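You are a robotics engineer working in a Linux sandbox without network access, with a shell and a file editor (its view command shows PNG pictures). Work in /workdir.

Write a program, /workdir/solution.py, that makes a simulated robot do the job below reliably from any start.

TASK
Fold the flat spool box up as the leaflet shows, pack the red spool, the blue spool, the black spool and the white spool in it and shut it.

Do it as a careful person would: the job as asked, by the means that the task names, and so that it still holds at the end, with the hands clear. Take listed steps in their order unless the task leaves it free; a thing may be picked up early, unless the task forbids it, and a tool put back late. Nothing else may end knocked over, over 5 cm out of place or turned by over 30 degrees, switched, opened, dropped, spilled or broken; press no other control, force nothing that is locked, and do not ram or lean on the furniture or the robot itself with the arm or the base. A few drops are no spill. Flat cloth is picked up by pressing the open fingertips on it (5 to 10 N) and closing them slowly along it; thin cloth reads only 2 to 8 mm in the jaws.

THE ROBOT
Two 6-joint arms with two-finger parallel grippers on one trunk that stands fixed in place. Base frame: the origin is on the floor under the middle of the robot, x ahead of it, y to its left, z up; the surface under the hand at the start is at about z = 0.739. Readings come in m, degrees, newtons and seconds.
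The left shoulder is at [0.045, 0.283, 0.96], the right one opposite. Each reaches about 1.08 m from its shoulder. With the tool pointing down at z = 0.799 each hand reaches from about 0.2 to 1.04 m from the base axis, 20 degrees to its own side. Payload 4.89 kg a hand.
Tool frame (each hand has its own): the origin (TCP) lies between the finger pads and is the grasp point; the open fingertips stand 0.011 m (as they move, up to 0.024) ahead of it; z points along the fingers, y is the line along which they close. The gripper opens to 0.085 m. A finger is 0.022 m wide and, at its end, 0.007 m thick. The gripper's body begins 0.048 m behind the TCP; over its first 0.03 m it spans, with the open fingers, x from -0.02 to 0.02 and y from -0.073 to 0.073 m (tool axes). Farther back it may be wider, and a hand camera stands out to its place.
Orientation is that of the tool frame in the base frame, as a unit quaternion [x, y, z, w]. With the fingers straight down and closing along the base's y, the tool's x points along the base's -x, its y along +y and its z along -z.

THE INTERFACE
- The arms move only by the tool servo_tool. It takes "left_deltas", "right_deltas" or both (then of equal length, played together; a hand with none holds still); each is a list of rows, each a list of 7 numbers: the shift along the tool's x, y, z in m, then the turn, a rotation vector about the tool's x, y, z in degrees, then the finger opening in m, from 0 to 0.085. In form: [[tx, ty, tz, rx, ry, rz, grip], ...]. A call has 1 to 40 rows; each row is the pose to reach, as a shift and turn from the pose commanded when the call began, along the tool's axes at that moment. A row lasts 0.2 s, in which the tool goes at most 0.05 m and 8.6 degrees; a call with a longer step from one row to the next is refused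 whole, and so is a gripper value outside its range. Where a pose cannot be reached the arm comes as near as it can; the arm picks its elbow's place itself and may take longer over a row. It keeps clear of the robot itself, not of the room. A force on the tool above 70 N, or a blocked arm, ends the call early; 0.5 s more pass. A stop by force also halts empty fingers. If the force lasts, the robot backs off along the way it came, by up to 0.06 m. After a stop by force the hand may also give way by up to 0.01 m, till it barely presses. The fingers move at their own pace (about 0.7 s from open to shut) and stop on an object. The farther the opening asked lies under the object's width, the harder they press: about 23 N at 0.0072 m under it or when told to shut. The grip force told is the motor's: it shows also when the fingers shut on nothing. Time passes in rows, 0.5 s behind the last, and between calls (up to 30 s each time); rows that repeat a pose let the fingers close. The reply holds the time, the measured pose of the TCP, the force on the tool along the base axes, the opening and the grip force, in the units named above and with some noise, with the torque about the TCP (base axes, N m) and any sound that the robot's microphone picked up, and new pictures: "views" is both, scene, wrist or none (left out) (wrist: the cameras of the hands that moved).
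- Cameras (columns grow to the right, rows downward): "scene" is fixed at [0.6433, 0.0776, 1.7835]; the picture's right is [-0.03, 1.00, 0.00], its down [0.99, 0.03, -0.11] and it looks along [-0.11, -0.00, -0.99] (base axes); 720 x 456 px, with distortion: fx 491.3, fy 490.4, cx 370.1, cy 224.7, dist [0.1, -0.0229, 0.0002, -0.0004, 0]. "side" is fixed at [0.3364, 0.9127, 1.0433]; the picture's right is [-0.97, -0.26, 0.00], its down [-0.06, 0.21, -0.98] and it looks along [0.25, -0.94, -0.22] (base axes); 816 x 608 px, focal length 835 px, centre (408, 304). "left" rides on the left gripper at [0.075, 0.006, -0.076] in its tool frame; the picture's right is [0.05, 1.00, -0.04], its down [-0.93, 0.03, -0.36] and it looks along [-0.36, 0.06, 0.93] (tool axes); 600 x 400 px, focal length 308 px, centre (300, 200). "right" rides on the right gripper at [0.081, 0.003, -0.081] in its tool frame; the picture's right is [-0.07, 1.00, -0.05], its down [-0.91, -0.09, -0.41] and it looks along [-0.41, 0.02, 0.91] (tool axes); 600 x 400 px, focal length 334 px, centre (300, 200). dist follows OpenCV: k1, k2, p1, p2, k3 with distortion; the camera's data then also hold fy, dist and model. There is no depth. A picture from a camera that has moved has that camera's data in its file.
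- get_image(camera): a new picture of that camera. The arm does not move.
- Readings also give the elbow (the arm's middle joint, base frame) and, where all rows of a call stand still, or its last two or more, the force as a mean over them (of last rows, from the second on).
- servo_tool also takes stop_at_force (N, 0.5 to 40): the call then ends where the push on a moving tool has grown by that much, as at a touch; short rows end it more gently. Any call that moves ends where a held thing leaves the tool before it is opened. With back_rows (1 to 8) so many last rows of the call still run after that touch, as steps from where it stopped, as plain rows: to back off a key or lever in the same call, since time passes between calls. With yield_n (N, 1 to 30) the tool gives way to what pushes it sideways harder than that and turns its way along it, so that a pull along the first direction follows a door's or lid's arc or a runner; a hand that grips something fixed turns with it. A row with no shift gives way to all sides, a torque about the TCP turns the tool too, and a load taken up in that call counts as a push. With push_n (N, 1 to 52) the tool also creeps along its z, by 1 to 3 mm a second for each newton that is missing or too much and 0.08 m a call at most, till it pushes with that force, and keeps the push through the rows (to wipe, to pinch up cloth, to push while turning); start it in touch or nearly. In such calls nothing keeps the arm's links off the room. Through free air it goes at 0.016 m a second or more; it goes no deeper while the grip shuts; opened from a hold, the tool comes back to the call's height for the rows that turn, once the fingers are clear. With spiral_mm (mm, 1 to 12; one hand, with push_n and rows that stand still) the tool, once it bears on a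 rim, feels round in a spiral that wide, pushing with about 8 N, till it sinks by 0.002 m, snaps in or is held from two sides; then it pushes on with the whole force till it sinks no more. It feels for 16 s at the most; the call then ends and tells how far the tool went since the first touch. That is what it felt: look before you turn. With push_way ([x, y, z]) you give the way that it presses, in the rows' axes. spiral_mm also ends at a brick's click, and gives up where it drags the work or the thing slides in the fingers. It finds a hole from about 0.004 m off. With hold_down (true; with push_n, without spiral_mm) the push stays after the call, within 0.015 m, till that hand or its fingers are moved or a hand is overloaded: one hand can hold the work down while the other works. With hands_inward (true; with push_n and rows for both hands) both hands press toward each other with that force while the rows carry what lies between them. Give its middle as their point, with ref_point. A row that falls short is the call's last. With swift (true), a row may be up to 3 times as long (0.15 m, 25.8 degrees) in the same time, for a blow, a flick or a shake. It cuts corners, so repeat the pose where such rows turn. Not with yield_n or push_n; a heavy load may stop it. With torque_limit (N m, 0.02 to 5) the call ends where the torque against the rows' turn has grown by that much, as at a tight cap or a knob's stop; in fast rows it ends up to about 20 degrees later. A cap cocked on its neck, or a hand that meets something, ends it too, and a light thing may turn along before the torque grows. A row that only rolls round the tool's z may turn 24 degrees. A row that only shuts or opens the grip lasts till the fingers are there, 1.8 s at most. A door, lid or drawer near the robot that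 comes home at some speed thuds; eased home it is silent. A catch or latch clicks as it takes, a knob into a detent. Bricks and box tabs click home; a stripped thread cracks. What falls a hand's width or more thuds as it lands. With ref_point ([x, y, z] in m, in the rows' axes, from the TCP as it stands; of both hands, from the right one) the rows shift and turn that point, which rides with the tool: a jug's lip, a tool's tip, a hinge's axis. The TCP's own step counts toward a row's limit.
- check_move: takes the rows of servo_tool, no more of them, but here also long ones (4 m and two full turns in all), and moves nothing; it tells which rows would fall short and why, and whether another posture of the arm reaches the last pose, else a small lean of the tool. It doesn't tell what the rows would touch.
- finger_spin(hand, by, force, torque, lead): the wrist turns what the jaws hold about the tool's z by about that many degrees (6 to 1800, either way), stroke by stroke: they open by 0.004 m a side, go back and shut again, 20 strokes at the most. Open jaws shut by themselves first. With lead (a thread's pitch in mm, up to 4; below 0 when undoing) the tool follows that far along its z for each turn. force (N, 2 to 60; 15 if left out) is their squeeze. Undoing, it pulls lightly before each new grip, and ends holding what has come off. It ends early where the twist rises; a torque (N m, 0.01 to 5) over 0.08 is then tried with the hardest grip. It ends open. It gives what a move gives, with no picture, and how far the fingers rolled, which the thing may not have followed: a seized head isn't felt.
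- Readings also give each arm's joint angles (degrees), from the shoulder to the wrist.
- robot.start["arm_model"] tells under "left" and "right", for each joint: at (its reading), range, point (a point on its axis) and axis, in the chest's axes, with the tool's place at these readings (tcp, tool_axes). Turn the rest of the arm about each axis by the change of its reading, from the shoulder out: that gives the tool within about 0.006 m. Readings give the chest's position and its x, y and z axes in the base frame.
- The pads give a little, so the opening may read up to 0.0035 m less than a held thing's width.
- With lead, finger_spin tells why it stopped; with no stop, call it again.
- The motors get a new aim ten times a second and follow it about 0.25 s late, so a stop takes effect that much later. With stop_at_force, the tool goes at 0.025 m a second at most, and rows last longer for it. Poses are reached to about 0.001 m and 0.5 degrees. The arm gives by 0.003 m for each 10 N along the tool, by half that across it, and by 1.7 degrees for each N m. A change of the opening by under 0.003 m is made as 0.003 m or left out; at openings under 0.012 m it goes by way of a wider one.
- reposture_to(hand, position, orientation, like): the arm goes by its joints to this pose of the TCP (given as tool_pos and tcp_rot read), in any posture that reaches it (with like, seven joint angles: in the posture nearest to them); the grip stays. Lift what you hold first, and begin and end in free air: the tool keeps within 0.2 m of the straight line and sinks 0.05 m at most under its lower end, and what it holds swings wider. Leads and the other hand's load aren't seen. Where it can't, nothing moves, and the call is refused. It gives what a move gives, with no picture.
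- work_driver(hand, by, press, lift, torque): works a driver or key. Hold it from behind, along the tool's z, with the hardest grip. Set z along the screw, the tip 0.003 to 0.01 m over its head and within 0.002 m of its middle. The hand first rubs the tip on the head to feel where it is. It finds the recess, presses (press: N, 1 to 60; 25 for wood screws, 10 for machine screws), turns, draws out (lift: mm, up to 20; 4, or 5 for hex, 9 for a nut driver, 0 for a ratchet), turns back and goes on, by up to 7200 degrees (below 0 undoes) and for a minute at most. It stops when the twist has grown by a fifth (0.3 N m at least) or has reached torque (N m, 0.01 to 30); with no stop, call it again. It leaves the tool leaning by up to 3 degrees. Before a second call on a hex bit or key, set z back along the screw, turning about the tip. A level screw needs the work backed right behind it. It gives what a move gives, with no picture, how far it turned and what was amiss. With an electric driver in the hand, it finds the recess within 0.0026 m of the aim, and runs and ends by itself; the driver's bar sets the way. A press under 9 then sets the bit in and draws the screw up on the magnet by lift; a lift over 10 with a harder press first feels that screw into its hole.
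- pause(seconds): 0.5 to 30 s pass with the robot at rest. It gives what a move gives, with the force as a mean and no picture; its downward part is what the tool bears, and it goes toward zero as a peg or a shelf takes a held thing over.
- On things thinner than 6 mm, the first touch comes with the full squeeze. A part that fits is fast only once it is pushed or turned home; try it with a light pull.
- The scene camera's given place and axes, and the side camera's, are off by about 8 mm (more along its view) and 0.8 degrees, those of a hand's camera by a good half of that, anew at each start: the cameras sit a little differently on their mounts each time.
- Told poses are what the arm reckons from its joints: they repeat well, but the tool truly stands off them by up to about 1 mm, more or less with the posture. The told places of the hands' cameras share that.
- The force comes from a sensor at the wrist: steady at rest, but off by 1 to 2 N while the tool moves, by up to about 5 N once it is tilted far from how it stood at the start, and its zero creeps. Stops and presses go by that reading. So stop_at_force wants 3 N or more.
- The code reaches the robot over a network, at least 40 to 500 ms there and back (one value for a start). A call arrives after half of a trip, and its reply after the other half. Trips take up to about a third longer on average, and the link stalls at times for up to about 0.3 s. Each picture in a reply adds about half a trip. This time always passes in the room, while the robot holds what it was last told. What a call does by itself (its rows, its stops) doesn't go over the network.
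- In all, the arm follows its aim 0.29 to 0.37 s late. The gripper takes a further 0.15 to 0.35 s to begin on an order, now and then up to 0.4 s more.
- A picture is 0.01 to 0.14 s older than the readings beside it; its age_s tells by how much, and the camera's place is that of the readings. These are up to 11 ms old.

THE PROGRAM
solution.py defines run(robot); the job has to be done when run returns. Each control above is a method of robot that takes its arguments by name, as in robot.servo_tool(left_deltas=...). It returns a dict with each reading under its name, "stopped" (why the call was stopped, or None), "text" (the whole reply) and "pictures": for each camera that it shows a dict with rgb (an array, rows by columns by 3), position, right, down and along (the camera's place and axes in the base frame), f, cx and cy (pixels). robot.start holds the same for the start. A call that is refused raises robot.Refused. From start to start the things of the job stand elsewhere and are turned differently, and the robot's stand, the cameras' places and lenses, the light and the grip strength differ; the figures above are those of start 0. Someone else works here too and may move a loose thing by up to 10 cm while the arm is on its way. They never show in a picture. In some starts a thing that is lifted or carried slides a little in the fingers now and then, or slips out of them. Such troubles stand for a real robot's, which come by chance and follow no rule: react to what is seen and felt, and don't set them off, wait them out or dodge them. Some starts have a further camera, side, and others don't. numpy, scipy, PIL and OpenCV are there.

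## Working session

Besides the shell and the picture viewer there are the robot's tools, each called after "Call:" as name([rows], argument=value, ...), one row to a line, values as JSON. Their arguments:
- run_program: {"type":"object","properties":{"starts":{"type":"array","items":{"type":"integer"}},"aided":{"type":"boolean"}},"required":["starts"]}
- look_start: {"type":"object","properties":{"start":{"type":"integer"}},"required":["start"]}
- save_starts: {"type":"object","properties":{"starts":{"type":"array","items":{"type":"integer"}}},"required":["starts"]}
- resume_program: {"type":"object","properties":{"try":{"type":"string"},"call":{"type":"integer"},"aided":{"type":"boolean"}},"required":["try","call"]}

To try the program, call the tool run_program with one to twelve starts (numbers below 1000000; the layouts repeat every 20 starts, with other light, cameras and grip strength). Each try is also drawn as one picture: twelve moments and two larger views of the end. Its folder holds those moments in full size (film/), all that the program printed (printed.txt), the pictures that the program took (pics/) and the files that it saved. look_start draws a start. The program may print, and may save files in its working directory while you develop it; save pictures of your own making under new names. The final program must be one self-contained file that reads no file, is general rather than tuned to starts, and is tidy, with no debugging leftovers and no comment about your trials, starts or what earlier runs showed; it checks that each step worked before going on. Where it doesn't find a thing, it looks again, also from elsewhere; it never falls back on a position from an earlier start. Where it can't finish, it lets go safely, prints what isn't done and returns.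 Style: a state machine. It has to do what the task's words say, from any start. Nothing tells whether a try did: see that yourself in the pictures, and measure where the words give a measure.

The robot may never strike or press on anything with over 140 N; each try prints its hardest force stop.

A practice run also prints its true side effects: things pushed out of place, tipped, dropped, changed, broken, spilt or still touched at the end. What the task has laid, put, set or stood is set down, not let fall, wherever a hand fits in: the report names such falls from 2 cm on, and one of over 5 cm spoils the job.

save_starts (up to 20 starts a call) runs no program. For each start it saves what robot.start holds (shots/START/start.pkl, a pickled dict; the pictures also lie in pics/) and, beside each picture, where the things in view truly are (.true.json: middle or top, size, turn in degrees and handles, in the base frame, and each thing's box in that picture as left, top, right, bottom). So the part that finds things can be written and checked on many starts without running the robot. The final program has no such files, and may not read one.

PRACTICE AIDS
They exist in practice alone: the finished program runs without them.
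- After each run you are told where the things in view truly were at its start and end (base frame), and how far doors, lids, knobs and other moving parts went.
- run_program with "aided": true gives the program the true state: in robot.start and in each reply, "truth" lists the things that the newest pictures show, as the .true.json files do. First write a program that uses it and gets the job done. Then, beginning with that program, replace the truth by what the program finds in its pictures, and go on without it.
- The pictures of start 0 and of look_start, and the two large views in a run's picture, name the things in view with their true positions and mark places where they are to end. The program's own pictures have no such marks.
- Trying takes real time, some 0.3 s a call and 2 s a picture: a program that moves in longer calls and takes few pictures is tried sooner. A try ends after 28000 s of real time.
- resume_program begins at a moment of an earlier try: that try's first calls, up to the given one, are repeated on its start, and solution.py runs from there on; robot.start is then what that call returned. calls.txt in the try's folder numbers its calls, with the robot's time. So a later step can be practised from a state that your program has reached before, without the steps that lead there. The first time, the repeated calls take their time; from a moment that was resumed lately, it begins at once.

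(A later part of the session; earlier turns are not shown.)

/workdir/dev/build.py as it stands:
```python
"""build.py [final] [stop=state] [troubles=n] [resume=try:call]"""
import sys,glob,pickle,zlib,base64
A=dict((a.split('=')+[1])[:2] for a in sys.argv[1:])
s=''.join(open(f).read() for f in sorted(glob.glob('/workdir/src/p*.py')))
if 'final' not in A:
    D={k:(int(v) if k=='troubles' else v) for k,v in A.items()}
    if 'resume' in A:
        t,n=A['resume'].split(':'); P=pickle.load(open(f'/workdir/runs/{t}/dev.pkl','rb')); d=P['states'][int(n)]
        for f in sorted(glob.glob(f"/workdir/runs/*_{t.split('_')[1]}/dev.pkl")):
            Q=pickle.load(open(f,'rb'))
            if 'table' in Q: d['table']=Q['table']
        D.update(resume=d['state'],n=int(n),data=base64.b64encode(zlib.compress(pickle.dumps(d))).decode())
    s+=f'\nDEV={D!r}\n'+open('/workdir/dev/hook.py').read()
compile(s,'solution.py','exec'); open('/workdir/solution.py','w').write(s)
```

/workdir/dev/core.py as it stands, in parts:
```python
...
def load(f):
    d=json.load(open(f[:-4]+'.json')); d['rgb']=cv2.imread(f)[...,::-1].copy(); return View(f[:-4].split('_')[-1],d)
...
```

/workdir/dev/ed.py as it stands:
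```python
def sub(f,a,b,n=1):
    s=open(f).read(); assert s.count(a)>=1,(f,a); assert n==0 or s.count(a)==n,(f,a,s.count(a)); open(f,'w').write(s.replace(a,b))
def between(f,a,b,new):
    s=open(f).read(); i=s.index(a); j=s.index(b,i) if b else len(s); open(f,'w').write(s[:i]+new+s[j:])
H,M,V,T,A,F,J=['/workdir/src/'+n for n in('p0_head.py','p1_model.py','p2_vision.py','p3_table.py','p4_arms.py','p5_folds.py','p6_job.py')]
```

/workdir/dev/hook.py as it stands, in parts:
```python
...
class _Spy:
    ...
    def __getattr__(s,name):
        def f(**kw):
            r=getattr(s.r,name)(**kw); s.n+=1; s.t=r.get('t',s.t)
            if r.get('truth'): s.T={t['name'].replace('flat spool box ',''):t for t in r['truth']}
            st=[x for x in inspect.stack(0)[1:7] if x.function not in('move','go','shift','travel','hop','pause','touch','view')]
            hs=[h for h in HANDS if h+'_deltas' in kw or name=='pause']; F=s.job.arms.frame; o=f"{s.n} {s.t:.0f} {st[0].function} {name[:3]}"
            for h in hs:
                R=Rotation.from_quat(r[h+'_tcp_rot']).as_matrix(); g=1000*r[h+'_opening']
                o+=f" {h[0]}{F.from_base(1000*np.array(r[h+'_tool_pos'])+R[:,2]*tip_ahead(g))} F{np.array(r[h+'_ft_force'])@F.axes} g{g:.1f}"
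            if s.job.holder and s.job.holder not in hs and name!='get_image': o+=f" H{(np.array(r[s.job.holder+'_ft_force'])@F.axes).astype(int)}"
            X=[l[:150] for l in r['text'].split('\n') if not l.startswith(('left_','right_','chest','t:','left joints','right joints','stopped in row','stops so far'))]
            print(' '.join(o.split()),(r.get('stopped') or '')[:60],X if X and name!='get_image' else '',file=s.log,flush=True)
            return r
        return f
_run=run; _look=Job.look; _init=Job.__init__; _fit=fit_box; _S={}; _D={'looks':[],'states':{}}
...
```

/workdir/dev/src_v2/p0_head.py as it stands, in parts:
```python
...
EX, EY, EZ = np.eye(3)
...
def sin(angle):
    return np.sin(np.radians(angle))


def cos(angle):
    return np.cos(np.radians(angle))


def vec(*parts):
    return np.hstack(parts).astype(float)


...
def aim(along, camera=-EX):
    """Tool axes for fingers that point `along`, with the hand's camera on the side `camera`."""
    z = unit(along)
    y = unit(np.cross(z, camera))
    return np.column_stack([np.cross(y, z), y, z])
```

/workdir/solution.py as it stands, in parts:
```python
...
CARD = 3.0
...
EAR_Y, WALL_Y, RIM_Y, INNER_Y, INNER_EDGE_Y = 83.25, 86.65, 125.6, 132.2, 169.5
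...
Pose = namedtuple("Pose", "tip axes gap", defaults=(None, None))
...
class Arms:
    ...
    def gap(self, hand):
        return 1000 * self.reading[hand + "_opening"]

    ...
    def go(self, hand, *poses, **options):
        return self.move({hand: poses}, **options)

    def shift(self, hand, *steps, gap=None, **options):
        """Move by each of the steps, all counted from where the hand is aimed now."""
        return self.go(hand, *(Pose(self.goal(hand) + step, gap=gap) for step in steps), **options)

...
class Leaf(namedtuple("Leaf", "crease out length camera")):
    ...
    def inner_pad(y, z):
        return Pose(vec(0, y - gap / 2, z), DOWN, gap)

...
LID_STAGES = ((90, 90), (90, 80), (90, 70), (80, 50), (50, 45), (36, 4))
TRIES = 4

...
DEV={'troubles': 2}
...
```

```bash
cd /workdir && for s in 22 28 11 23 37; do echo == $s; sed -n '/== front_wall/,/== back_ears/p' runs/036_start$s/printed.txt | head -9 | cut -c1-220; done; for s in 11 23 37 21; do echo == $s; grep -E "raise_front|roll_front|press_rim" runs/036_start$s/log.txt | head -22| cut -c1-150; done; ls runs/036_start11; ls runs/036_start11/film
```

```text
== 22
== front_wall call 127 t 324
129 look sup[384, 'c0.82'] err[-0.9 -0.3 0.1] at[623.6 70.4 180.3]
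136 look sup[378, 378, 'c0.80'] err[-1.1 0.1 0.1] at[623.6 69.9 180.2] rim=15
143 look sup[308, 297, 297, 'c0.73'] err[-0.8 -0.3 -0. ] at[623.7 69.6 180.3] front=53 rim=15/69
== roll call 143 t 356
144 look sup[367, 252, 383, 'c0.84'] err[-0.7 -0.5 -0. ] at[623.5 69.3 180.3] front=14 rim=55/69 inner=15/1
161 look sup[251, 246, 356, 'c0.83'] err[-1.2 -0.4 0.1] at[624. 69.5 180.1] front=16 rim=43/69 inner=23/1 frontE+=90/85 frontE-=90/84
178 look sup[253, 247, 356, 'c0.83'] err[-1.3 -0.3 0. ] at[624.1 69.5 180.2] backE-=-22/-21
195 look sup[247, 240, 350, 'c0.82'] err[-1.5 -0.6 0.2] at[624.2 69.5 180.2]
== 28
== front_wall call 116 t 301
118 look sup[330, 'c0.77'] err[-0.9 0.4 -0.1] at[623.7 -70.7 -0.7]
125 look sup[340, 339, 'c0.77'] err[-0.8 0.3 0. ] at[623.6 -70.1 -0.6] rim=16
132 look sup[265, 251, 251, 'c0.70'] err[-1.4 -0.2 -0.1] at[624. -69.7 -0.6] front=51 rim=17/67
== roll call 132 t 334
133 look sup[342, 199, 346, 'c0.76'] err[-1.9 -0.1 -0.2] at[624.6 -69.8 -0.5] front=22 rim=42/67 inner=20/2 side-=84/85
150 look sup[203, 219, 346, 'c0.75'] err[-1.6 -0.5 -0.2] at[624.3 -69.7 -0.5] front=18 frontE+=90/84 frontE-=90/84
167 look sup[203, 216, 343, 'c0.74'] err[-1.4 -0.4 -0.1] at[624.4 -69.9 -0.5]
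184 look sup[207, 216, 347, 'c0.76'] err[-1.6 -0.1 -0.3] at[624.3 -70.2 -0.5]
== 11
== front_wall call 154 t 408
156 look sup[331, 'c0.76'] err[-1.1 0.2 0.1] at[654.4 -70.9 -0.3] frontE-=82/84
163 look sup[331, 330, 'c0.76'] err[-0.8 0.8 0.2] at[654.4 -70.7 -0.3] rim=17
170 look sup[380, 380, 229, 'c0.81'] err[-1. -0.8 0. ] at[654.5 -69.5 -0.2] front=42/45 rim=18/14
== roll call 170 t 443
171 look sup[389, 221, 388, 'c0.81'] err[-1. -0.7 0.1] at[654.5 -69.6 -0.2] front=40/45 rim=29/14 inner=-9/1
188 look sup[189, 319, 202, 'c0.82'] err[-0.9 -0.7 0. ] at[654.3 -69.6 -0.2] front=49/52 rim=63/36 inner=35/70 side+=86/85 frontE+=90/86 side-=88/87 frontE-=90
205 look sup[189, 316, 204, 'c0.82'] err[-1.1 -0.9 -0. ] at[654.3 -69.5 -0.2] inner=34/70
222 look sup[190, 326, 204, 'c0.82'] err[-1.1 -1.3 -0. ] at[654.4 -69.2 -0.2] inner=38/70
== 23
== front_wall call 125 t 308
127 look sup[383, 'c0.82'] err[0.2 1.2 0.1] at[622.2 -70.5 -0.3]
134 look sup[376, 375, 'c0.78'] err[0.3 1.1 0.1] at[622.1 -70. -0.3] rim=16
141 look sup[402, 402, 269, 'c0.83'] err[0.3 0.5 0. ] at[622.2 -69.5 -0.2] front=44/45 rim=17/14
== roll call 141 t 340
142 look sup[404, 259, 404, 'c0.84'] err[0.2 0.6 0. ] at[622.2 -69.6 -0.2] rim=24/14 inner=-6/1
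159 look sup[337, 235, 214, 'c0.83'] err[ 0.2 -0.1 -0. ] at[622.3 -69.2 -0.2] front=87/89 rim=90/79 inner=90/100 side+=89/88 frontE+=90/90 side-=89/88 frontE-=90
165 look sup[339, 234, 214, 'c0.81'] err[ 0.2 -0.2 -0. ] at[622.2 -69.1 -0.2] rim=90/84 inner=90/95
== back_ears call 165 t 387
== 37
== front_wall call 124 t 326
126 look sup[364, 'c0.80'] err[0.2 1. 0.1] at[625.2 -70.8 360.1] backE+=-13/-9
133 look sup[384, 382, 'c0.80'] err[0.7 0.8 0. ] at[624.8 -70.1 360.1] rim=18 inner=-3 frontE+=84/83
140 look sup[414, 415, 261, 'c0.86'] err[0.8 0.2 0.2] at[624.6 -69.7 360.1] front=43/45 rim=19/12 backE+=-10/-9
== roll call 140 t 358
141 look sup[428, 263, 427, 'c0.89'] err[0.8 0.4 0.2] at[624.7 -69.8 360.1] rim=26/12 inner=-8/1 backE+=-8/-9
158 look sup[346, 238, 211, 'c0.86'] err[0.5 0.5 0.1] at[624.7 -70.1 360.1] front=88/89 rim=90/78 inner=90/100 side+=89/88 frontE+=90 side-=89/88 frontE-=90/90
164 look sup[350, 238, 210, 'c0.87'] err[0.7 0.2 0. ] at[624.5 -69.9 360.1] rim=90/84 inner=90/95 frontE+=90/90
== back_ears call 164 t 410
== 11
166 437 raise_front ser r[ -0.6 -68.6 39.2] F[ 1. -3.9 1.6] g40.3 H[ 0 2 34]  
167 439 raise_front ser r[ -0. -134. 44.9] F[ 0.4 -0.2 0.2] g39.7 H[ 0 2 34]  
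168 441 raise_front ser r[ -0.9 -139. 89.9] F[ 0.5 -0.1 -0.7] g39.7 H[ 0 2 34]  
172 447 roll_front ser r[ -1. -194.5 37.1] F[0.2 0.6 0.5] g34.6 H[ 0 2 34]  
173 450 roll_front ser r[ 0.3 -116.7 70.9] F[ 1.5 -1.1 -0.5] g33.9 H[ 0 2 34]  
174 456 roll_front ser r[ 0.7 -75.3 44.9] F[-0.1 -0.2 5.7] g34.9 H[ 0 2 34]  
175 460 roll_front ser r[ 0.1 -74.3 4.6] F[0.2 2.9 1.6] g34.9 H[ 0 2 34]  
176 463 roll_front ser r[ 0.1 -73.6 4.6] F[-2.2 -3.9 1.3] g30.4 H[ 0 2 34]  
177 464 roll_front ser r[ 0.2 -75.2 4. ] F[-0.3 -2. 0. ] g27.5 H[ 0 2 34]  
178 466 roll_front ser r[ 0.3 -76.9 3.9] F[ 0.2 -2.4 0. ] g24.0 H[ 0 2 34]  
179 468 roll_front ser r[ 0.3 -78.4 4. ] F[-0.4 -2.3 -0.4] g20.8 H[ 0 2 34]  
180 470 roll_front ser r[ 0. -80.2 4.2] F[-0.5 -1.7 -3.9] g17.3 H[ 0 2 34]  
181 472 roll_front ser r[ 0.5 -81.5 5.8] F[-1.1 -0.9 -3.5] g14.4 H[ 0 2 34]  
182 474 roll_front ser r[ 0.3 -83.2 5.8] F[-0.9 -2.5 -4.3] g10.9 H[ 0 2 34]  
183 476 roll_front ser r[ 0.3 -84. 6. ] F[ 2.2 -0.1 -1.7] g9.3 H[ 0 2 34]  
184 478 roll_front ser r[ 0.3 -84. 6. ] F[-1.9 -1.7 3.6] g9.3 H[ 0 2 34]  
185 481 roll_front ser r[ 0.4 -83.3 6.4] F[-1.1 2.6 0.4] g20.8 H[ 0 2 34]  
186 483 roll_front ser r[ 0.4 -83.9 64. ] F[ 0.1 0.6 -0.8] g20.5 H[ 0 2 34]  
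189 489 roll_front ser r[ 1. -186. 46.2] F[0.3 0.6 0. ] g33.9 H[ 0 2 34]  
190 492 roll_front ser r[ -0.6 -116.7 70.8] F[ 0.5 -0.3 -0.7] g33.9 H[ 0 2 34]  
191 498 roll_front ser r[ -0.8 -76. 42.6] F[1. 0.4 1.5] g33.9 H[ 0 2 34]  
192 502 roll_front ser r[ -0.5 -74.9 7.5] F[ 2. -0.5 4.4] g43.5 H[ 0 2 34]  
== 23
137 334 raise_front ser r[ 0.2 -67.6 39.6] F[ 0.7 -3.6 1.1] g40.8 H[ 0 3 33]  
138 336 raise_front ser r[ 0.5 -133.4 45. ] F[-0.3 0.4 -0.1] g39.9 H[ 0 3 33]  
139 337 raise_front ser r[ -0.5 -138.1 90.5] F[-0.5 0.2 -0.5] g39.9 H[ 0 3 33]  
143 343 roll_front ser r[ -0.6 -192.4 38.6] F[-0. 0.6 -0.1] g33.6 H[ 0 3 36]  
144 346 roll_front ser r[ -0.5 -116.9 70.2] F[ 0.7 -0.9 0.2] g33.6 H[ 0 3 36]  
145 351 roll_front ser r[ 0.4 -75.7 44. ] F[ 0.2 -0.4 5.7] g33.9 H[ 0 3 35]  
146 355 roll_front ser r[ 0.2 -74.2 4.6] F[-0. 2.5 2.2] g33.9 H[ 0 2 36]  
147 357 roll_front ser r[ -0.4 -73.3 3.6] F[-0.3 0.7 1. ] g29.1 H[ 0 3 35]  
148 358 roll_front ser r[ 0.1 -75.7 3.6] F[1. 0.2 0.2] g26.1 H[-1 3 36] stopped in row 3 (right hand): the held thing left the tool; 
149 360 roll_front ser r[ 0. -77.1 3.6] F[-0.1 -1.2 0.6] g21.9 H[ 0 3 36]  
150 361 roll_front ser r[ 0. -77.8 3.7] F[-0.2 2.1 -3.5] g20.7 H[ 0 2 36]  
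151 364 roll_front ser r[ -0.2 -83. 4.5] F[ -3.8 -12.4 7.4] g9.3 H[-1 5 37]  
152 365 roll_front ser r[ -0.1 -83.2 6.8] F[0.4 1.2 0.1] g13.2 H[ 0 3 36]  
153 366 roll_front ser r[ -0.6 -82.9 7.1] F[-2. -1. 1.8] g9.6 H[ 0 2 35]  
154 368 roll_front ser r[ -0.5 -83.2 7.1] F[-1.5 0.6 1.2] g9.3 H[ 0 2 35]  
155 370 roll_front ser r[ -0.5 -83.2 7. ] F[-3.4 0.8 8.5] g9.3 H[ 0 2 35]  
156 373 roll_front ser r[ -0.6 -83.4 7.4] F[0.2 0.3 0.1] g20.1 H[ 0 2 36]  
157 374 roll_front ser r[ 0.2 -83.6 63.9] F[-0. 0.3 -0.1] g20.1 H[ 0 2 35]  
160 380 press_rim ser r[ 0.6 -82.1 54. ] F[0.3 0.5 0. ] g0.0 H[-1 1 36]  
161 382 press_rim ser r[ -0.2 -82.4 43.3] F[0.3 0.1 0.5] g0.0 H[-1 1 35] stopped in row 1 (right hand): the force on the tool changed ['heard: click, 
162 384 press_rim ser r[ 0.3 -81.8 42.5] F[-5.9 -0.4 17.8] g0.0 H[ 0 0 35]  
163 384 press_rim ser r[ 0.3 -82. 55.1] F[ 0.4 0.7 -0.3] g0.0 H[-1 0 35]  
== 37
136 352 raise_front ser r[ 1. -67.4 40.1] F[-0.8 -3.9 1.7] g40.4 H[ 1 1 34]  
137 355 raise_front ser r[ 0. -132.8 45.3] F[-0.4 0. 0.9] g40.0 H[ 1 1 34]  
138 356 raise_front ser r[ -0.1 -137.9 90.7] F[-0.6 -0.7 -0.1] g40.0 H[ 1 1 34]  
142 362 roll_front ser r[ 0.3 -193. 37.9] F[-0.5 -0.1 0.2] g34.4 H[ 1 0 35]  
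143 364 roll_front ser r[ 0.4 -116.3 70.5] F[-0.3 -2. -0.4] g34.0 H[ 1 1 35]  
144 370 roll_front ser r[ 0.6 -75.6 44.7] F[-0. -0.2 6.3] g34.4 H[ 1 1 34]  
145 374 roll_front ser r[ 0.5 -73.6 5. ] F[-1.4 2.5 1.7] g34.8 H[ 1 0 34]  
146 377 roll_front ser r[ 0. -73.3 4.3] F[-2.4 -3.5 1.3] g29.6 H[ 1 1 34]  
147 379 roll_front ser r[ 0.4 -75.9 3.6] F[-2.3 -4.9 0.8] g24.0 H[ 1 1 34]  
148 380 roll_front ser r[ 0.4 -77.1 3.5] F[-2.3 1.1 -0.1] g23.2 H[ 1 0 34]  
149 383 roll_front ser r[ 0.4 -77.8 3.9] F[ 1.7 -0.4 -0.5] g21.2 H[ 1 1 35]  
150 385 roll_front ser r[ 0.5 -79.1 5.5] F[ 0.3 -0.8 0.7] g18.8 H[ 1 0 35] stopped in row 3 (right hand): the held thing left the tool; 
151 388 roll_front ser r[ -0.3 -81.5 6. ] F[ 0.5 -2.2 -0.6] g12.8 H[-1 0 35] stopped in row 3 (right hand): the held thing left the tool; 
152 389 roll_front ser r[ 0.2 -83.4 6.2] F[-2.5 0.1 -0.7] g9.2 H[-1 0 35]  
153 390 roll_front ser r[ 0.7 -83.4 6.6] F[-0.4 0.4 0. ] g9.2 H[-1 0 35] stopped in row 1 (right hand): the held thing left the tool; 
154 392 roll_front ser r[ 0.7 -83.4 6.6] F[-0.5 -0.1 5.5] g9.2 H[-1 0 35]  
155 395 roll_front ser r[ 0.7 -83.2 6.9] F[-0.5 0.1 -0.3] g20.4 H[-1 0 35]  
156 397 roll_front ser r[ 0.1 -83.1 63.9] F[-0.7 0.3 -0.8] g20.4 H[ 0 0 35]  
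159 402 press_rim ser r[ 0.4 -81.8 54.1] F[-0.5 -0.3 0.4] g0.0 H[-1 0 35]  
160 404 press_rim ser r[ 0.2 -81.7 43.1] F[-0.3 -0.1 -0.1] g0.0 H[ 0 0 35] stopped in row 1 (right hand): the force on the tool changed ['heard: click
161 406 press_rim ser r[ -0.1 -81.6 41.8] F[-6.3 0.9 17.5] g0.0 H[ 0 -1 34]  
162 407 press_rim ser r[ -0.2 -81.8 53.9] F[-0.3 -0.2 -0.5] g0.0 H[ 0 0 34]  
== 21
140 372 raise_front ser r[ 0.8 -67.6 40.1] F[ 0.4 -4.6 2.3] g40.5 H[ 0 1 34]  
141 374 raise_front ser r[ 0.3 -133.5 45.1] F[-0.1 -0.9 0.8] g40.0 H[ 1 1 33]  
142 375 raise_front ser r[ -0.4 -137.9 90. ] F[ 0.3 -0.3 0.3] g40.0 H[ 1 1 33]  
146 382 roll_front ser r[ 0.7 -192.2 40. ] F[-0.1 -0.8 0.2] g33.7 H[ 0 0 34]  
147 385 roll_front ser r[ 0.2 -116.8 70.1] F[-0.2 -0.9 -0.7] g33.7 H[ 1 1 34]  
148 390 roll_front ser r[ 0.9 -75.9 44.4] F[ 0.3 -0.1 5.9] g34.1 H[ 1 1 34]  
149 394 roll_front ser r[ 0.8 -73.8 4.6] F[0.7 2.4 1.4] g34.1 H[ 0 0 34]  
150 396 roll_front ser r[ 0.3 -73.1 3.9] F[-0.9 -1. 0.3] g30.8 H[ 0 1 34]  
151 397 roll_front ser r[ 0.2 -74.8 4.1] F[-1.6 -2. -0.2] g26.8 H[ 0 1 34]  
152 399 roll_front ser r[ 0.3 -76.2 4.1] F[-0.8 0.4 -0.4] g24.4 H[ 0 1 34]  
153 401 roll_front ser r[ 0.3 -76.8 4.3] F[-0.9 2.6 -0.2] g23.1 H[ 0 1 34]  
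154 403 roll_front ser r[ 0.1 -78.7 4.5] F[ 0.1 -3.3 -0.2] g19.6 H[ 0 1 34]  
155 405 roll_front ser r[ 0.4 -80. 4.3] F[-1.3 -2.3 -2.3] g17.2 H[ 0 1 34]  
156 407 roll_front ser r[ 0.4 -82.6 5. ] F[-0.2 -5.3 -3.4] g11.2 H[ 0 1 34]  
157 408 roll_front ser r[ 0.6 -83.3 5.1] F[-1.3 -2.8 -3.1] g9.2 H[ 0 1 34]  
158 410 roll_front ser r[ 0.6 -83.3 5.1] F[ 1.8 -0.6 2.1] g9.2 H[ 0 1 34]  
159 412 roll_front ser r[ 0.4 -83.2 3.8] F[0.4 0. 0.2] g20.5 H[ 0 1 34]  
160 414 roll_front ser r[ -0.2 -83.2 64.7] F[-0. 0.5 -0.1] g20.5 H[ 1 1 34]  
163 420 press_rim ser r[ 0.5 -82.6 53.8] F[0.8 0.5 0.6] g0.0 H[ 0 1 34]  
164 422 press_rim ser r[ 0.6 -82.9 43. ] F[ 0.3 -0.2 0.2] g0.0 H[ 1 1 34] stopped in row 1 (right hand): the force on the tool changed ['heard: click,
165 424 press_rim ser r[ 0.5 -81.9 42.3] F[-5.7 -0.7 18. ] g0.0 H[ 1 0 33]  
166 425 press_rim ser r[ 0.1 -82.1 53.8] F[ 1.1 -0.2 -0.1] g0.0 H[ 1 1 33]  
calls.txt
dev.pkl
film
film.png
log.txt
pics
printed.txt
solution.py
00_0s.png
01_38s.png
02_80s.png
03_123s.png
04_179s.png
05_255s.png
06_402s.png
07_558s.png
08_730s.png
09_861s.png
10_1008s.png
11_1068s.png
```

```bash
cd /workdir && python3 - <<'E'
exec(open('dev/ed.py').read())
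sub('dev/hook.py',"""            return r
        return f""","""            if name!='get_image' and st[0].function in DEV.get('trace','').split(','):
                q=s.r.get_image(camera=hs[0]); s.n+=1; U={t['name'].replace('flat spool box ',''):t for t in q['truth']}
                print(f"{s.n} 0 trace get",file=s.log)
                print(' '.join(o.split()[:1]+o.split(' H[')[0].split()[4:]),'>',*[U[k]['now'] if k in U else '-' for k in('front wall','wall top','inner wall','left front ear','right front ear')],'STOP'*bool(r.get('stopped')),'CLICK'*r['text'].count('click'))
            return r
        return f""")
E
python3 dev/build.py resume=036_start11:170 trace=roll_front,press_rim stop=back_ears && sed -i 's/^TRIES = 4/TRIES = 1/' solution.py; python3 - <<'E'
import pickle
D=pickle.load(open('/workdir/runs/036_start23/dev.pkl','rb'))
for n,b0,a,b1,T in D['looks']:
    if n in(159,165):
        for k in('front wall','wall top','inner wall'): print(T[k])
print(list(T))
E
```

```text
{'name': 'flat spool box front wall', 'centre': [0.622, -0.156, 0.756], 'moves': 'turns', 'axis': [-1.0, 0.0, 0.0], 'pivot': [0.622, -0.156, 0.737], 'now': 89.3, 'shut_open': [90.0, 0.0]}
{'name': 'flat spool box wall top', 'centre': [0.622, -0.153, 0.777], 'moves': 'turns', 'axis': [-1.0, 0.0, 0.0], 'pivot': [0.622, -0.156, 0.776], 'now': 79.1, 'shut_open': [90.0, 0.0]}
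{'name': 'flat spool box inner wall', 'centre': [0.622, -0.149, 0.758], 'handles': [[0.622, -0.149, 0.747]], 'moves': 'turns', 'axis': [-1.0, 0.0, 0.0], 'pivot': [0.622, -0.15, 0.777], 'now': 99.6, 'shut_open': [90.0, 0.0]}
{'name': 'flat spool box front wall', 'centre': [0.622, -0.156, 0.756], 'moves': 'turns', 'axis': [-1.0, 0.0, 0.0], 'pivot': [0.622, -0.156, 0.737], 'now': 89.3, 'shut_open': [90.0, 0.0]}
{'name': 'flat spool box wall top', 'centre': [0.622, -0.153, 0.776], 'moves': 'turns', 'axis': [-1.0, 0.0, 0.0], 'pivot': [0.622, -0.156, 0.776], 'now': 83.5, 'shut_open': [90.0, 0.0]}
{'name': 'flat spool box inner wall', 'centre': [0.622, -0.149, 0.757], 'handles': [[0.622, -0.149, 0.746]], 'moves': 'turns', 'axis': [-1.0, 0.0, 0.0], 'pivot': [0.622, -0.15, 0.777], 'now': 95.4, 'shut_open': [90.0, 0.0]}
['flat spool box', 'red spool', 'inside', 'blue spool', 'black spool', 'white spool', 'back wall', 'right back ear', 'left back ear', 'lid', 'leaflet', 'right lid wing', 'right side', 'left lid wing', 'left side', 'wall top']
```

Call:
resume_program(try="036_start11", call=170, aided=true)

```text
start 11: the program ran to its end; ended at 494 s after 35 calls; force stops 0; side effects: reel box is still touched; picture: runs/037_start11/film.png
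truly, at the start (base frame, m): flat spool box middle [0.61, 0.093, 0.745], turned 6.0 degrees; red spool middle [0.812, 0.125, 0.757], turned -21.0 degrees; flat spool box inside top [0.61, 0.094, 0.747], turned 6.0 degrees; blue spool middle [0.754, -0.163, 0.757], turned 177.0 degrees; black spool middle [0.829, 0.429, 0.757], turned 22.0 degrees; white spool middle [0.815, 0.254, 0.757], turned -63.0 degrees; flat spool box lid flap middle [0.576, 0.395, 0.745], turned to 0.0 degrees (shut 90.0, open 0.0); flat spool box left front ear middle [0.522, -0.025, 0.745], turned to 0.0 degrees (shut 90.0, open 0.0); flat spool box inner wall middle [0.627, -0.058, 0.745], turned to 0.0 degrees (shut 90.0, open 0.0); flat spool box wall top middle [0.625, -0.036, 0.745], turned to 0.0 degrees (shut 90.0, open 0.0); flat spool box lid middle [0.587, 0.299, 0.745], turned to 0.0 degrees (shut 90.0, open 0.0); flat spool box right lid wing middle [0.678, 0.312, 0.745], turned to 0.0 degrees (shut 90.0, open 0.0); flat spool box front wall middle [0.622, -0.013, 0.745], turned to -0.0 degrees (shut 90.0, open 0.0); flat spool box left lid wing middle [0.496, 0.291, 0.745], turned to 0.0 degrees (shut 90.0, open 0.0); flat spool box left side middle [0.51, 0.081, 0.745], turned to 0.0 degrees (shut 90.0, open 0.0); flat spool box right front ear middle [0.723, -0.003, 0.745], turned to 0.0 degrees (shut 90.0, open 0.0)
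truly, at the end (base frame, m): flat spool box middle [0.653, -0.07, 0.745], turned 0.0 degrees; red spool middle [0.567, -0.288, 0.757], turned -21.0 degrees; flat spool box inside top [0.653, -0.069, 0.747], turned 0.0 degrees; blue spool middle [0.859, -0.184, 0.757], turned 177.0 degrees; black spool middle [0.752, -0.312, 0.757], turned 21.0 degrees; white spool middle [0.832, -0.272, 0.757], turned -63.0 degrees; flat spool box back wall middle [0.654, 0.036, 0.745], turned to 0.0 degrees (shut 90.0, open 0.0); flat spool box right back ear middle [0.739, 0.035, 0.764], turned to -5.9 degrees (shut 90.0, open 0.0); flat spool box left back ear middle [0.566, 0.035, 0.764], turned to -14.2 degrees (shut 90.0, open 0.0); flat spool box right side middle [0.737, -0.07, 0.765], turned to 84.6 degrees (shut 90.0, open 0.0); flat spool box left side middle [0.571, -0.07, 0.765], turned to 87.1 degrees (shut 90.0, open 0.0); flat spool box inner wall middle [0.653, -0.163, 0.79], turned to 69.9 degrees (shut 90.0, open 0.0); flat spool box lid middle [0.654, 0.137, 0.745], turned to -0.0 degrees (shut 90.0, open 0.0); flat spool box wall top middle [0.653, -0.181, 0.78], turned to 35.7 degrees (shut 90.0, open 0.0); flat spool box front wall middle [0.653, -0.169, 0.761], turned to 52.2 degrees (shut 90.0, open 0.0); flat spool box left front ear middle [0.595, -0.156, 0.766], turned to 84.7 degrees (shut 90.0, open 0.0)
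truly, parts that move: flat spool box lid flap turns from 90 (shut) to 0 (open) degrees: 0 at the start, 0 to 0 on the way, 0 at the end; flat spool box left front ear turns from 90 (shut) to 0 (open) degrees: 0 at the start, -30.3 to 141.9 on the way, 84.7 at the end; flat spool box inner wall turns from 90 (shut) to 0 (open) degrees: 0 at the start, 0 to 120.2 on the way, 69.9 at the end; flat spool box wall top turns from 90 (shut) to 0 (open) degrees: 0 at the start, 0 to 67.6 on the way, 35.7 at the end; flat spool box lid turns from 90 (shut) to 0 (open) degrees: 0 at the start, 0 to 0.1 on the way, -0 at the end; flat spool box right lid wing turns from 90 (shut) to 0 (open) degrees: 0 at the start, 0 to 0 on the way, -0 at the end; flat spool box front wall turns from 90 (shut) to 0 (open) degrees: -0 at the start, -0 to 91.4 on the way, 52.2 at the end; flat spool box left lid wing turns from 90 (shut) to 0 (open) degrees: 0 at the start, 0 to 0 on the way, -0 at the end
............................................................................................................................................................................................................................................................................................................................................................................................................................................................................................................................................................................................................................................................................................................................................................................................................................................................................................................................................................................................................................................................................................................................................................................................................................................................................................................................................................................................................................................................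.......................................................................................................................................................................................................................................................................................................................................................................................................................................................................................................................................................................................................................................................................................................................................................................................................................................................................................................................................................................................................................................................................................................................................
```

```bash
cd /workdir; ls runs | tail -2; grep -v '^\.\.\.' runs/037_start11/printed.txt | cut -c1-200
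```

```text
036_start9
037_start11
== roll call 170 t 0
171 look sup[388, 224, 387, 'c0.81'] err[-0.9 -0.4 0. ] at[654.4 -69.9 -0.2] front=40/45 rim=29/14 inner=-8/1 side+=82/81 frontE+=86/86 backE+=-15/-6 side-=84/83 frontE-=83 backE-=-15/-14
172 r[ -1. -194.7 36.6] F[-0.1 0.8 0. ] g34.6 > 44.6 14.0 1.3 83.5 85.5  
174 r[ 0.6 -116.4 71.5] F[ 0.4 -1. -0.5] g33.9 > 81.0 17.6 2.8 87.8 87.5  
176 r[ 0.8 -75.3 45.5] F[ 0.6 -0.1 5.9] g34.6 > 91.4 67.6 16.9 100.8 101.9  
178 r[ 0.5 -74. 5.3] F[0.5 2.7 1.8] g34.9 > 85.7 65.6 72.6 89.0 88.9  
180 r[ 0.3 -73.4 5.1] F[ 1.4 -2.3 -0.1] g32.0 > 87.7 42.1 96.3 89.2 89.2  
182 r[ 0.4 -75.1 4.7] F[ 1.2 -3.2 -0.1] g27.2 > 89.1 47.1 101.0 89.4 89.7  
184 r[ 0.5 -77. 4.8] F[-0.3 -2. -0.2] g23.7 > 89.2 50.1 105.0 89.4 90.1  
186 r[ 0.5 -78.2 5. ] F[-1.3 -1.5 0.2] g20.8 > 89.2 51.3 109.1 89.4 89.6  
188 r[ 0.5 -79.8 5.1] F[-1.1 -1.4 -2.9] g17.3 > 89.5 52.0 113.6 89.5 89.5  
190 r[ 0.4 -81.4 8. ] F[ 1.4 0.5 -1.7] g14.1 > 89.8 55.2 115.5 89.5 89.5  
192 r[ 0.5 -83.3 7.8] F[-1.5 0.3 0. ] g10.2 > 90.6 57.1 120.1 89.9 89.9  
194 r[ 0.6 -83.9 7.7] F[ 2.6 0.7 -2.1] g9.3 > 90.6 59.4 119.9 90.0 90.0  
196 r[ 0.6 -83.9 7.6] F[ 0.8 -0.2 5. ] g9.3 > 90.6 59.9 119.4 90.0 90.0  
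198 r[ 0.4 -83.3 8. ] F[-0.9 2.2 0.6] g20.8 > 89.2 57.7 110.3 89.4 89.4  
200 r[ 0.4 -83.7 65.2] F[ 0.8 0. -0.6] g20.5 > 52.2 35.7 69.9 84.7 85.5  
203 look sup[189, 317, 202, 'c0.82'] err[-1. -0.6 0. ] at[654.4 -69.7 -0.2] front=49/52 rim=64/36 inner=33/70 side+=86/85 frontE+=90/86 side-=88/87 frontE-=90
TROUBLE 203 the inner wall does not stay rolled over
end 203 492.8
```

```bash
cd /workdir
cat > dev/clear2.py <<'E'
exec(open('/workdir/src/p0_head.py').read())
def cloud(g):
    P=[]
    def box(x0,x1,y0,y1,d0,d1):
        P.append(np.stack(np.meshgrid(*[np.linspace(a,b,max(2,int(abs(b-a)/6)+1)) for a,b in((x0,x1),(y0,y1),(-d0,-d1))]),-1).reshape(-1,3))
    for s in(1,-1):
        box(-11,11,s*g/2,s*(g/2+13),0,45); box(-13,13,s*g/2,s*(g/2+29),44,56); box(-19,19,0,s*45,60,72); box(-13,13,0,s*63,72,100)
    box(-20,20,-45,45,72,125); box(-55,0,-22,22,107,143); box(30,98,-15,15,104,140)
    for d in range(125,300,8): P.append(np.array([(r*cos(a),r*sin(a),-d) for a in range(0,360,10) for r in[37 if d<160 else 48]]))
    return np.vstack(P)
def clr(t1,a1,g1,t2,a2,g2):
    A=t1+cloud(g1)@a1.T; B=t2+cloud(g2)@a2.T; B=B[B[:,2]>70]; d,i=cKDTree(A).query(B); k=d.argmin(); return round(d[k]),B[k].round()
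if __name__=='__main__':
    print('tuck',clr(vec(0,-45,57),aim(vec(0,-.2,-1)),0,vec(0,-78,49.5),aim(vec(0,1,-1)),0))
    R=[]
    for xp in(0,14,-14):
      for x in(-65,65):
        for lx in(0,.2,.4,.6):
            for ly in(0,.2,.4,.6):
                for c in(0,45,90):
                    r=clr(vec(xp,-83,6),aim(-EZ),9,vec(x,-82,42),aim(vec(-lx*np.sign(x),-ly,-1),vec(-cos(c),sin(c),0)),0)
                    R.append((r[0],xp,x,lx,ly,c,r[1]))
    for lim in(.45,.6,.75):
        for xp in(0,14,-14):
            for r in sorted([r for r in R if np.hypot(r[3],r[4])<=lim and r[1]==xp],key=lambda r:-r[0])[:2]: print(lim,r)
E
python3 dev/clear2.py; for r in 034 036; do python3 dev/sum.py $r | grep '###' | sed -E 's/.*(0[0-9]+_start[0-9]+).*(side\+=[0-9/]+).*(side-=[0-9/]+).*/\1 \2 \3/' | tr '\n' ';'; done
```

```text
tuck (1, array([ 13., -84., 145.]))
0.45 (2, 0, 65, 0, 0, 0, array([ 35., -97., 146.]))
0.45 (2, 0, 65, 0.2, 0.2, 0, array([ 37., -51., 181.]))
0.45 (1, 14, -65, 0, 0, 0, array([-72., -97., 134.]))
0.45 (1, 14, -65, 0, 0, 90, array([-20., -95., 147.]))
0.45 (4, -14, 65, 0.4, 0, 45, array([ 45., -99., 115.]))
0.45 (3, -14, 65, 0.4, 0.2, 45, array([  42., -100.,  134.]))
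0.6 (3, 0, 65, 0.6, 0, 45, array([ 56., -97., 117.]))
0.6 (2, 0, 65, 0, 0, 0, array([ 35., -97., 146.]))
0.6 (2, 14, -65, 0, 0.6, 90, array([ -8., -56., 110.]))
0.6 (2, 14, -65, 0.6, 0, 0, array([-85., -67., 114.]))
0.6 (15, -14, 65, 0.6, 0, 45, array([ 56., -97., 117.]))
0.6 (7, -14, 65, 0.6, 0, 90, array([ 48., -69., 136.]))
0.75 (12, 0, 65, 0.4, 0.6, 0, array([ 66., -88., 119.]))
0.75 (3, 0, 65, 0.2, 0.6, 0, array([ 57., -67., 120.]))
0.75 (3, 14, -65, 0.6, 0.4, 45, array([-83., -68., 107.]))
0.75 (2, 14, -65, 0, 0.6, 90, array([ -8., -56., 110.]))
0.75 (15, -14, 65, 0.6, 0, 45, array([ 56., -97., 117.]))
0.75 (14, -14, 65, 0.4, 0.6, 0, array([  6., -28., 161.]))
034_start0 side+=86 side-=89;034_start1 side+=86 side-=88;034_start12 side+=86/84 side-=88;### 034_start17 maxerr [0.1 0.3 0.1] cov  at 589.4 13.5 329.  ;034_start2 side+=86 side-=89;034_start3 side+=90/75 side-=90/76;034_start4 side+=87 side-=88;034_start5 side+=87 side-=90/76;034_start7 side+=87 side-=88;034_start8 side+=87 side-=89;036_start10 side+=87/85 side-=88;036_start11 side+=86/84 side-=88;036_start21 side+=87 side-=88;036_start22 side+=87 side-=90;036_start23 side+=87 side-=88;036_start24 side+=88/86 side-=87;036_start28 side+=86 side-=90;036_start37 side+=86 side-=88;036_start6 side+=86 side-=88;036_start9 side+=87/85 side-=87;
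```

```bash
cd /workdir && python3 - <<'E'
exec(open('dev/ed.py').read())
between(F,"    arms.go(hand, inner_pad(-58, 14), inner_pad(-58, 4)","    arms.shift(hand, 0 * EZ, gap=20",'''    arms.go(hand, inner_pad(-58, 26), pace=3, rest=2)
    for width, z in ((28, 21), (25, 17), (22, 13.5), (19, 11), (16, 9), (13, 7.5), (9.5, 6)):
        arms.go(hand, Pose(vec(0, (width - CARD) / 2 - WALL_Y, z), gap=width - 1.5), pace=2, rest=2)
    arms.shift(hand, -3 * EZ, pace=1, rest=4)
''')
E
python3 dev/build.py resume=036_start11:170 trace=roll_front,press_rim stop=back_ears && sed -i 's/^TRIES = 4/TRIES = 1/' solution.py; grep tuck_flap runs/036_start23/log.txt runs/036_start6/log.txt | cut -d: -f2- | cut -c1-150
```

```text
311 734 tuck_flap ser r[ -0.6 -109.8 79.8] F[-0.8 -0.3 -0.6] g0.0  
312 736 tuck_flap ser l[ -0. -44.9 99.6] F[-0.3 0.4 -0.1] g0.0  
313 738 tuck_flap ser l[ 0.2 -45.2 72.6] F[-0.7 -0.4 1.5] g0.0 r[ 0.2 -94.2 49.6] F[-0.7 -0. 0.3] g0.0  
314 739 tuck_flap ser r[ 0.4 -78.2 49.6] F[ 0. -1.2 -0.4] g0.0  
315 740 tuck_flap ser l[ -0. -45.6 57.6] F[-0.4 -0.1 2.2] g0.0  
316 742 tuck_flap ser r[ 0.3 -140.5 99.5] F[-0.4 0.1 -0.3] g0.0  
317 744 tuck_flap ser l[ -0.3 -48.9 42.2] F[0.3 2.2 3.7] g0.0  
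318 754 tuck_flap pau l[ -0.1 -49. 41.6] F[-0.4 -0. 1. ] g0.0 r[ 0.2 -140.5 99.5] F[-0.5 -0.3 -0.9] g0.0  
319 756 tuck_flap ser l[ -0.4 -49. 56.2] F[-0.7 0.6 -1.2] g0.0  
312 765 tuck_flap ser r[ -0.2 -110.2 78.9] F[-0.7 1.7 1.1] g0.0  
313 768 tuck_flap ser l[ -0.5 -44.7 100.7] F[ 0.3 -1.5 0. ] g0.0  
314 769 tuck_flap ser l[ 0.9 -45.1 72.6] F[ 0.8 -1.5 1.8] g0.0 r[ 0.2 -94. 50.6] F[-0.4 1.5 1.2] g0.0  
315 771 tuck_flap ser r[ 0.3 -77.7 50.1] F[-1.9 -0.4 0.8] g0.0  
316 772 tuck_flap ser l[ 0.7 -44.7 58.5] F[-0.1 0.2 4.3] g0.0  
317 774 tuck_flap ser r[ -0.3 -140. 100.6] F[-0.5 1.4 0.8] g0.0  
318 776 tuck_flap ser l[ 1.1 -48.5 42.6] F[1. 1.1 3.5] g0.0  
319 786 tuck_flap pau l[ 0.5 -48.9 41.3] F[ 0.8 -0.9 2. ] g0.0 r[ -0.3 -139.8 100.3] F[-0.7 1.4 0.9] g0.0  
320 788 tuck_flap ser l[ 0.7 -49.7 55.7] F[ 0. -0.7 -0.7] g0.0  
```

Call:
resume_program(try="036_start11", call=170, aided=true)

```text
start 11: the program ran to its end; ended at 490 s after 33 calls; force stops 0; side effects: reel box is still touched; picture: runs/038_start11/film.png
truly, at the start (base frame, m): flat spool box middle [0.61, 0.093, 0.745], turned 6.0 degrees; red spool middle [0.812, 0.125, 0.757], turned -21.0 degrees; flat spool box inside top [0.61, 0.094, 0.747], turned 6.0 degrees; blue spool middle [0.754, -0.163, 0.757], turned 177.0 degrees; black spool middle [0.829, 0.429, 0.757], turned 22.0 degrees; white spool middle [0.815, 0.254, 0.757], turned -63.0 degrees; flat spool box lid flap middle [0.576, 0.395, 0.745], turned to 0.0 degrees (shut 90.0, open 0.0); flat spool box left front ear middle [0.522, -0.025, 0.745], turned to 0.0 degrees (shut 90.0, open 0.0); flat spool box inner wall middle [0.627, -0.058, 0.745], turned to 0.0 degrees (shut 90.0, open 0.0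); flat spool box wall top middle [0.625, -0.036, 0.745], turned to 0.0 degrees (shut 90.0, open 0.0); flat spool box lid middle [0.587, 0.299, 0.745], turned to 0.0 degrees (shut 90.0, open 0.0); flat spool box right lid wing middle [0.678, 0.312, 0.745], turned to 0.0 degrees (shut 90.0, open 0.0); flat spool box front wall middle [0.622, -0.013, 0.745], turned to -0.0 degrees (shut 90.0, open 0.0); flat spool box left lid wing middle [0.496, 0.291, 0.745], turned to 0.0 degrees (shut 90.0, open 0.0); flat spool box left side middle [0.51, 0.081, 0.745], turned to 0.0 degrees (shut 90.0, open 0.0); flat spool box right front ear middle [0.723, -0.003, 0.745], turned to 0.0 degrees (shut 90.0, open 0.0)
truly, at the end (base frame, m): flat spool box middle [0.653, -0.071, 0.745], turned 0.0 degrees; red spool middle [0.567, -0.288, 0.757], turned -21.0 degrees; flat spool box inside top [0.653, -0.069, 0.747], turned 0.0 degrees; blue spool middle [0.859, -0.184, 0.757], turned 177.0 degrees; black spool middle [0.752, -0.312, 0.757], turned 21.0 degrees; white spool middle [0.832, -0.272, 0.757], turned -63.0 degrees; flat spool box back wall middle [0.654, 0.036, 0.745], turned to 0.0 degrees (shut 90.0, open 0.0); flat spool box right back ear middle [0.739, 0.035, 0.764], turned to -5.9 degrees (shut 90.0, open 0.0); flat spool box left back ear middle [0.566, 0.034, 0.764], turned to -14.2 degrees (shut 90.0, open 0.0); flat spool box right side middle [0.737, -0.071, 0.765], turned to 84.6 degrees (shut 90.0, open 0.0); flat spool box left side middle [0.571, -0.071, 0.765], turned to 87.5 degrees (shut 90.0, open 0.0); flat spool box inner wall middle [0.653, -0.163, 0.794], turned to 35.9 degrees (shut 90.0, open 0.0); flat spool box lid middle [0.654, 0.137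, 0.745], turned to -0.1 degrees (shut 90.0, open 0.0); flat spool box wall top middle [0.653, -0.18, 0.78], turned to 56.8 degrees (shut 90.0, open 0.0); flat spool box right front ear middle [0.713, -0.156, 0.767], turned to 85.5 degrees (shut 90.0, open 0.0); flat spool box front wall middle [0.653, -0.169, 0.761], turned to 52.3 degrees (shut 90.0, open 0.0)
truly, parts that move: flat spool box lid flap turns from 90 (shut) to 0 (open) degrees: 0 at the start, 0 to 0 on the way, 0 at the end; flat spool box left front ear turns from 90 (shut) to 0 (open) degrees: 0 at the start, 0 to 101.2 on the way, 84.9 at the end; flat spool box inner wall turns from 90 (shut) to 0 (open) degrees: 0 at the start, 0 to 63.3 on the way, 35.9 at the end; flat spool box wall top turns from 90 (shut) to 0 (open) degrees: 0 at the start, 0 to 97.8 on the way, 56.8 at the end; flat spool box lid turns from 90 (shut) to 0 (open) degrees: 0 at the start, -0.1 to 0 on the way, -0.1 at the end; flat spool box right lid wing turns from 90 (shut) to 0 (open) degrees: 0 at the start, 0 to 0 on the way, 0 at the end; flat spool box front wall turns from 90 (shut) to 0 (open) degrees: -0 at the start, -0 to 91.4 on the way, 52.3 at the end; flat spool box left lid wing turns from 90 (shut) to 0 (open) degrees: 0 at the start, 0 to 0 on the way, 0 at the end
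................................................................................................................................................................................................................................................................................................................................................................................................................................................................................................................................................................................................................................................................................................................................................................................................................................................................................................................................................................................................................................................................................................................................................................................................................................................................................................................................................................................................................................................................................................................................................................................................................................................................................................................................................................................................................................................................................................................................................................................................................................................................................................................................................................................................................................................................................................................................................................................................................................................................................................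...................................................................................................
```

```bash
cd /workdir && grep -v '^\.\.\.' $(ls -d runs/* | tail -1)/printed.txt | cut -c1-160
```

```text
== roll call 170 t 0
171 look sup[389, 228, 389, 'c0.81'] err[-0.9 -0.3 0. ] at[654.3 -70. -0.2] front=41/45 rim=28/14 inner=-8/1 side+=82/81 frontE+=86/86 backE+=-15/-6 side-=84/83
172 r[ -0.9 -194.4 37.5] F[-0.1 0.5 -0.2] g34.6 > 44.6 14.0 1.3 83.5 85.5  
174 r[ 0. -117. 69.9] F[ 0. -1.2 0.6] g33.9 > 80.5 18.0 3.0 87.7 87.3  
176 r[ -0.2 -75.6 44.8] F[-0.8 0.1 6.5] g34.9 > 91.4 69.5 15.6 101.2 102.1  
178 r[ -0.3 -73.6 28.4] F[0.2 0.7 6. ] g35.5 > 90.8 76.5 46.4 95.2 95.2  
180 r[ -0.4 -74.2 23.1] F[ 0.5 -0.8 4.9] g27.5 > 90.5 87.8 44.5 93.9 93.9  
182 r[ -0.4 -75.8 19. ] F[-0.3 -1.2 4. ] g25.0 > 90.7 95.9 46.3 92.9 92.9  
184 r[ -0.2 -77.1 15.5] F[-0.6 -1.3 5.6] g22.1 > 90.7 97.6 53.4 91.7 91.9  
186 r[ -0.2 -77.7 15.2] F[-1.8 0.1 10.3] g20.8 > 90.3 97.8 55.9 89.7 89.9  
188 r[ -0.1 -78.4 15. ] F[-0.7 1. 14.7] g20.5 > 89.2 97.4 58.0 89.5 89.5  
190 r[ -0.3 -79.1 15.1] F[-3.6 3.4 16.1] g19.5 > 88.3 96.4 60.7 89.4 89.4  
192 r[ -0.3 -79.2 15.1] F[-3.3 8.8 20.4] g19.5 > 88.3 95.7 61.7 89.4 89.4  
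194 r[ -0.2 -79.4 15.1] F[-4.7 8.3 25.1] g19.2 > 88.3 94.7 63.2 89.4 89.4  
196 r[ 0.1 -77.7 6.6] F[-0.1 12.1 7.6] g22.4 > 88.3 94.5 63.3 89.4 89.4  
198 r[ -0.3 -83.8 63.2] F[ 0.3 -0.1 -0.9] g19.5 > 52.3 56.8 35.9 84.9 85.5  
201 look sup[191, 332, 202, 'c0.82'] err[-0.7 -1.4 -0.1] at[654.1 -69.4 -0.1] front=49/52 rim=58/57 inner=32/36 side+=86/85 frontE+=90/86 side-=88/88 frontE-=90
TROUBLE 201 the inner wall does not stay rolled over
end 201 489.0
```

```bash
cd /workdir && python3 - <<'E'
exec(open('dev/ed.py').read())
between(F,"    arms.go(hand, inner_pad(-58, 26), pace=3","    arms.shift(hand, 0 * EZ, gap=20",'''    arms.go(hand, inner_pad(-58, 26), pace=3, rest=2)
    for width, z in ((28, 21), (25, 17), (22, 13.5)):
        arms.go(hand, Pose(vec(0, (width - CARD) / 2 - WALL_Y, z), gap=width - 1.5), pace=2, rest=2)
    arms.go(hand, Pose(vec(0, (30 - CARD) / 2 - WALL_Y, 13.5), gap=29), rest=2)
    arms.shift(hand, -9.5 * EZ, pace=2, rest=2)
    for squeeze in (25, 22, 19, 16, 13, 9, 3):
        width = max(arms.gap(hand) - 3, rim + CARD)
        arms.go(hand, Pose(vec(0, (width - CARD) / 2 - WALL_Y, np.interp(width, (14, 22), (7, 4))), gap=squeeze), rest=2)
    arms.shift(hand, -3 * EZ, pace=1, rest=4)
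    arms.shift(hand, 0 * EZ, rest=8, push_n=25)
''')
E
python3 dev/build.py resume=036_start11:170 trace=roll_front,press_rim stop=back_ears && sed -i 's/^TRIES = 4/TRIES = 1/' solution.py
```

```text
(no output)
```

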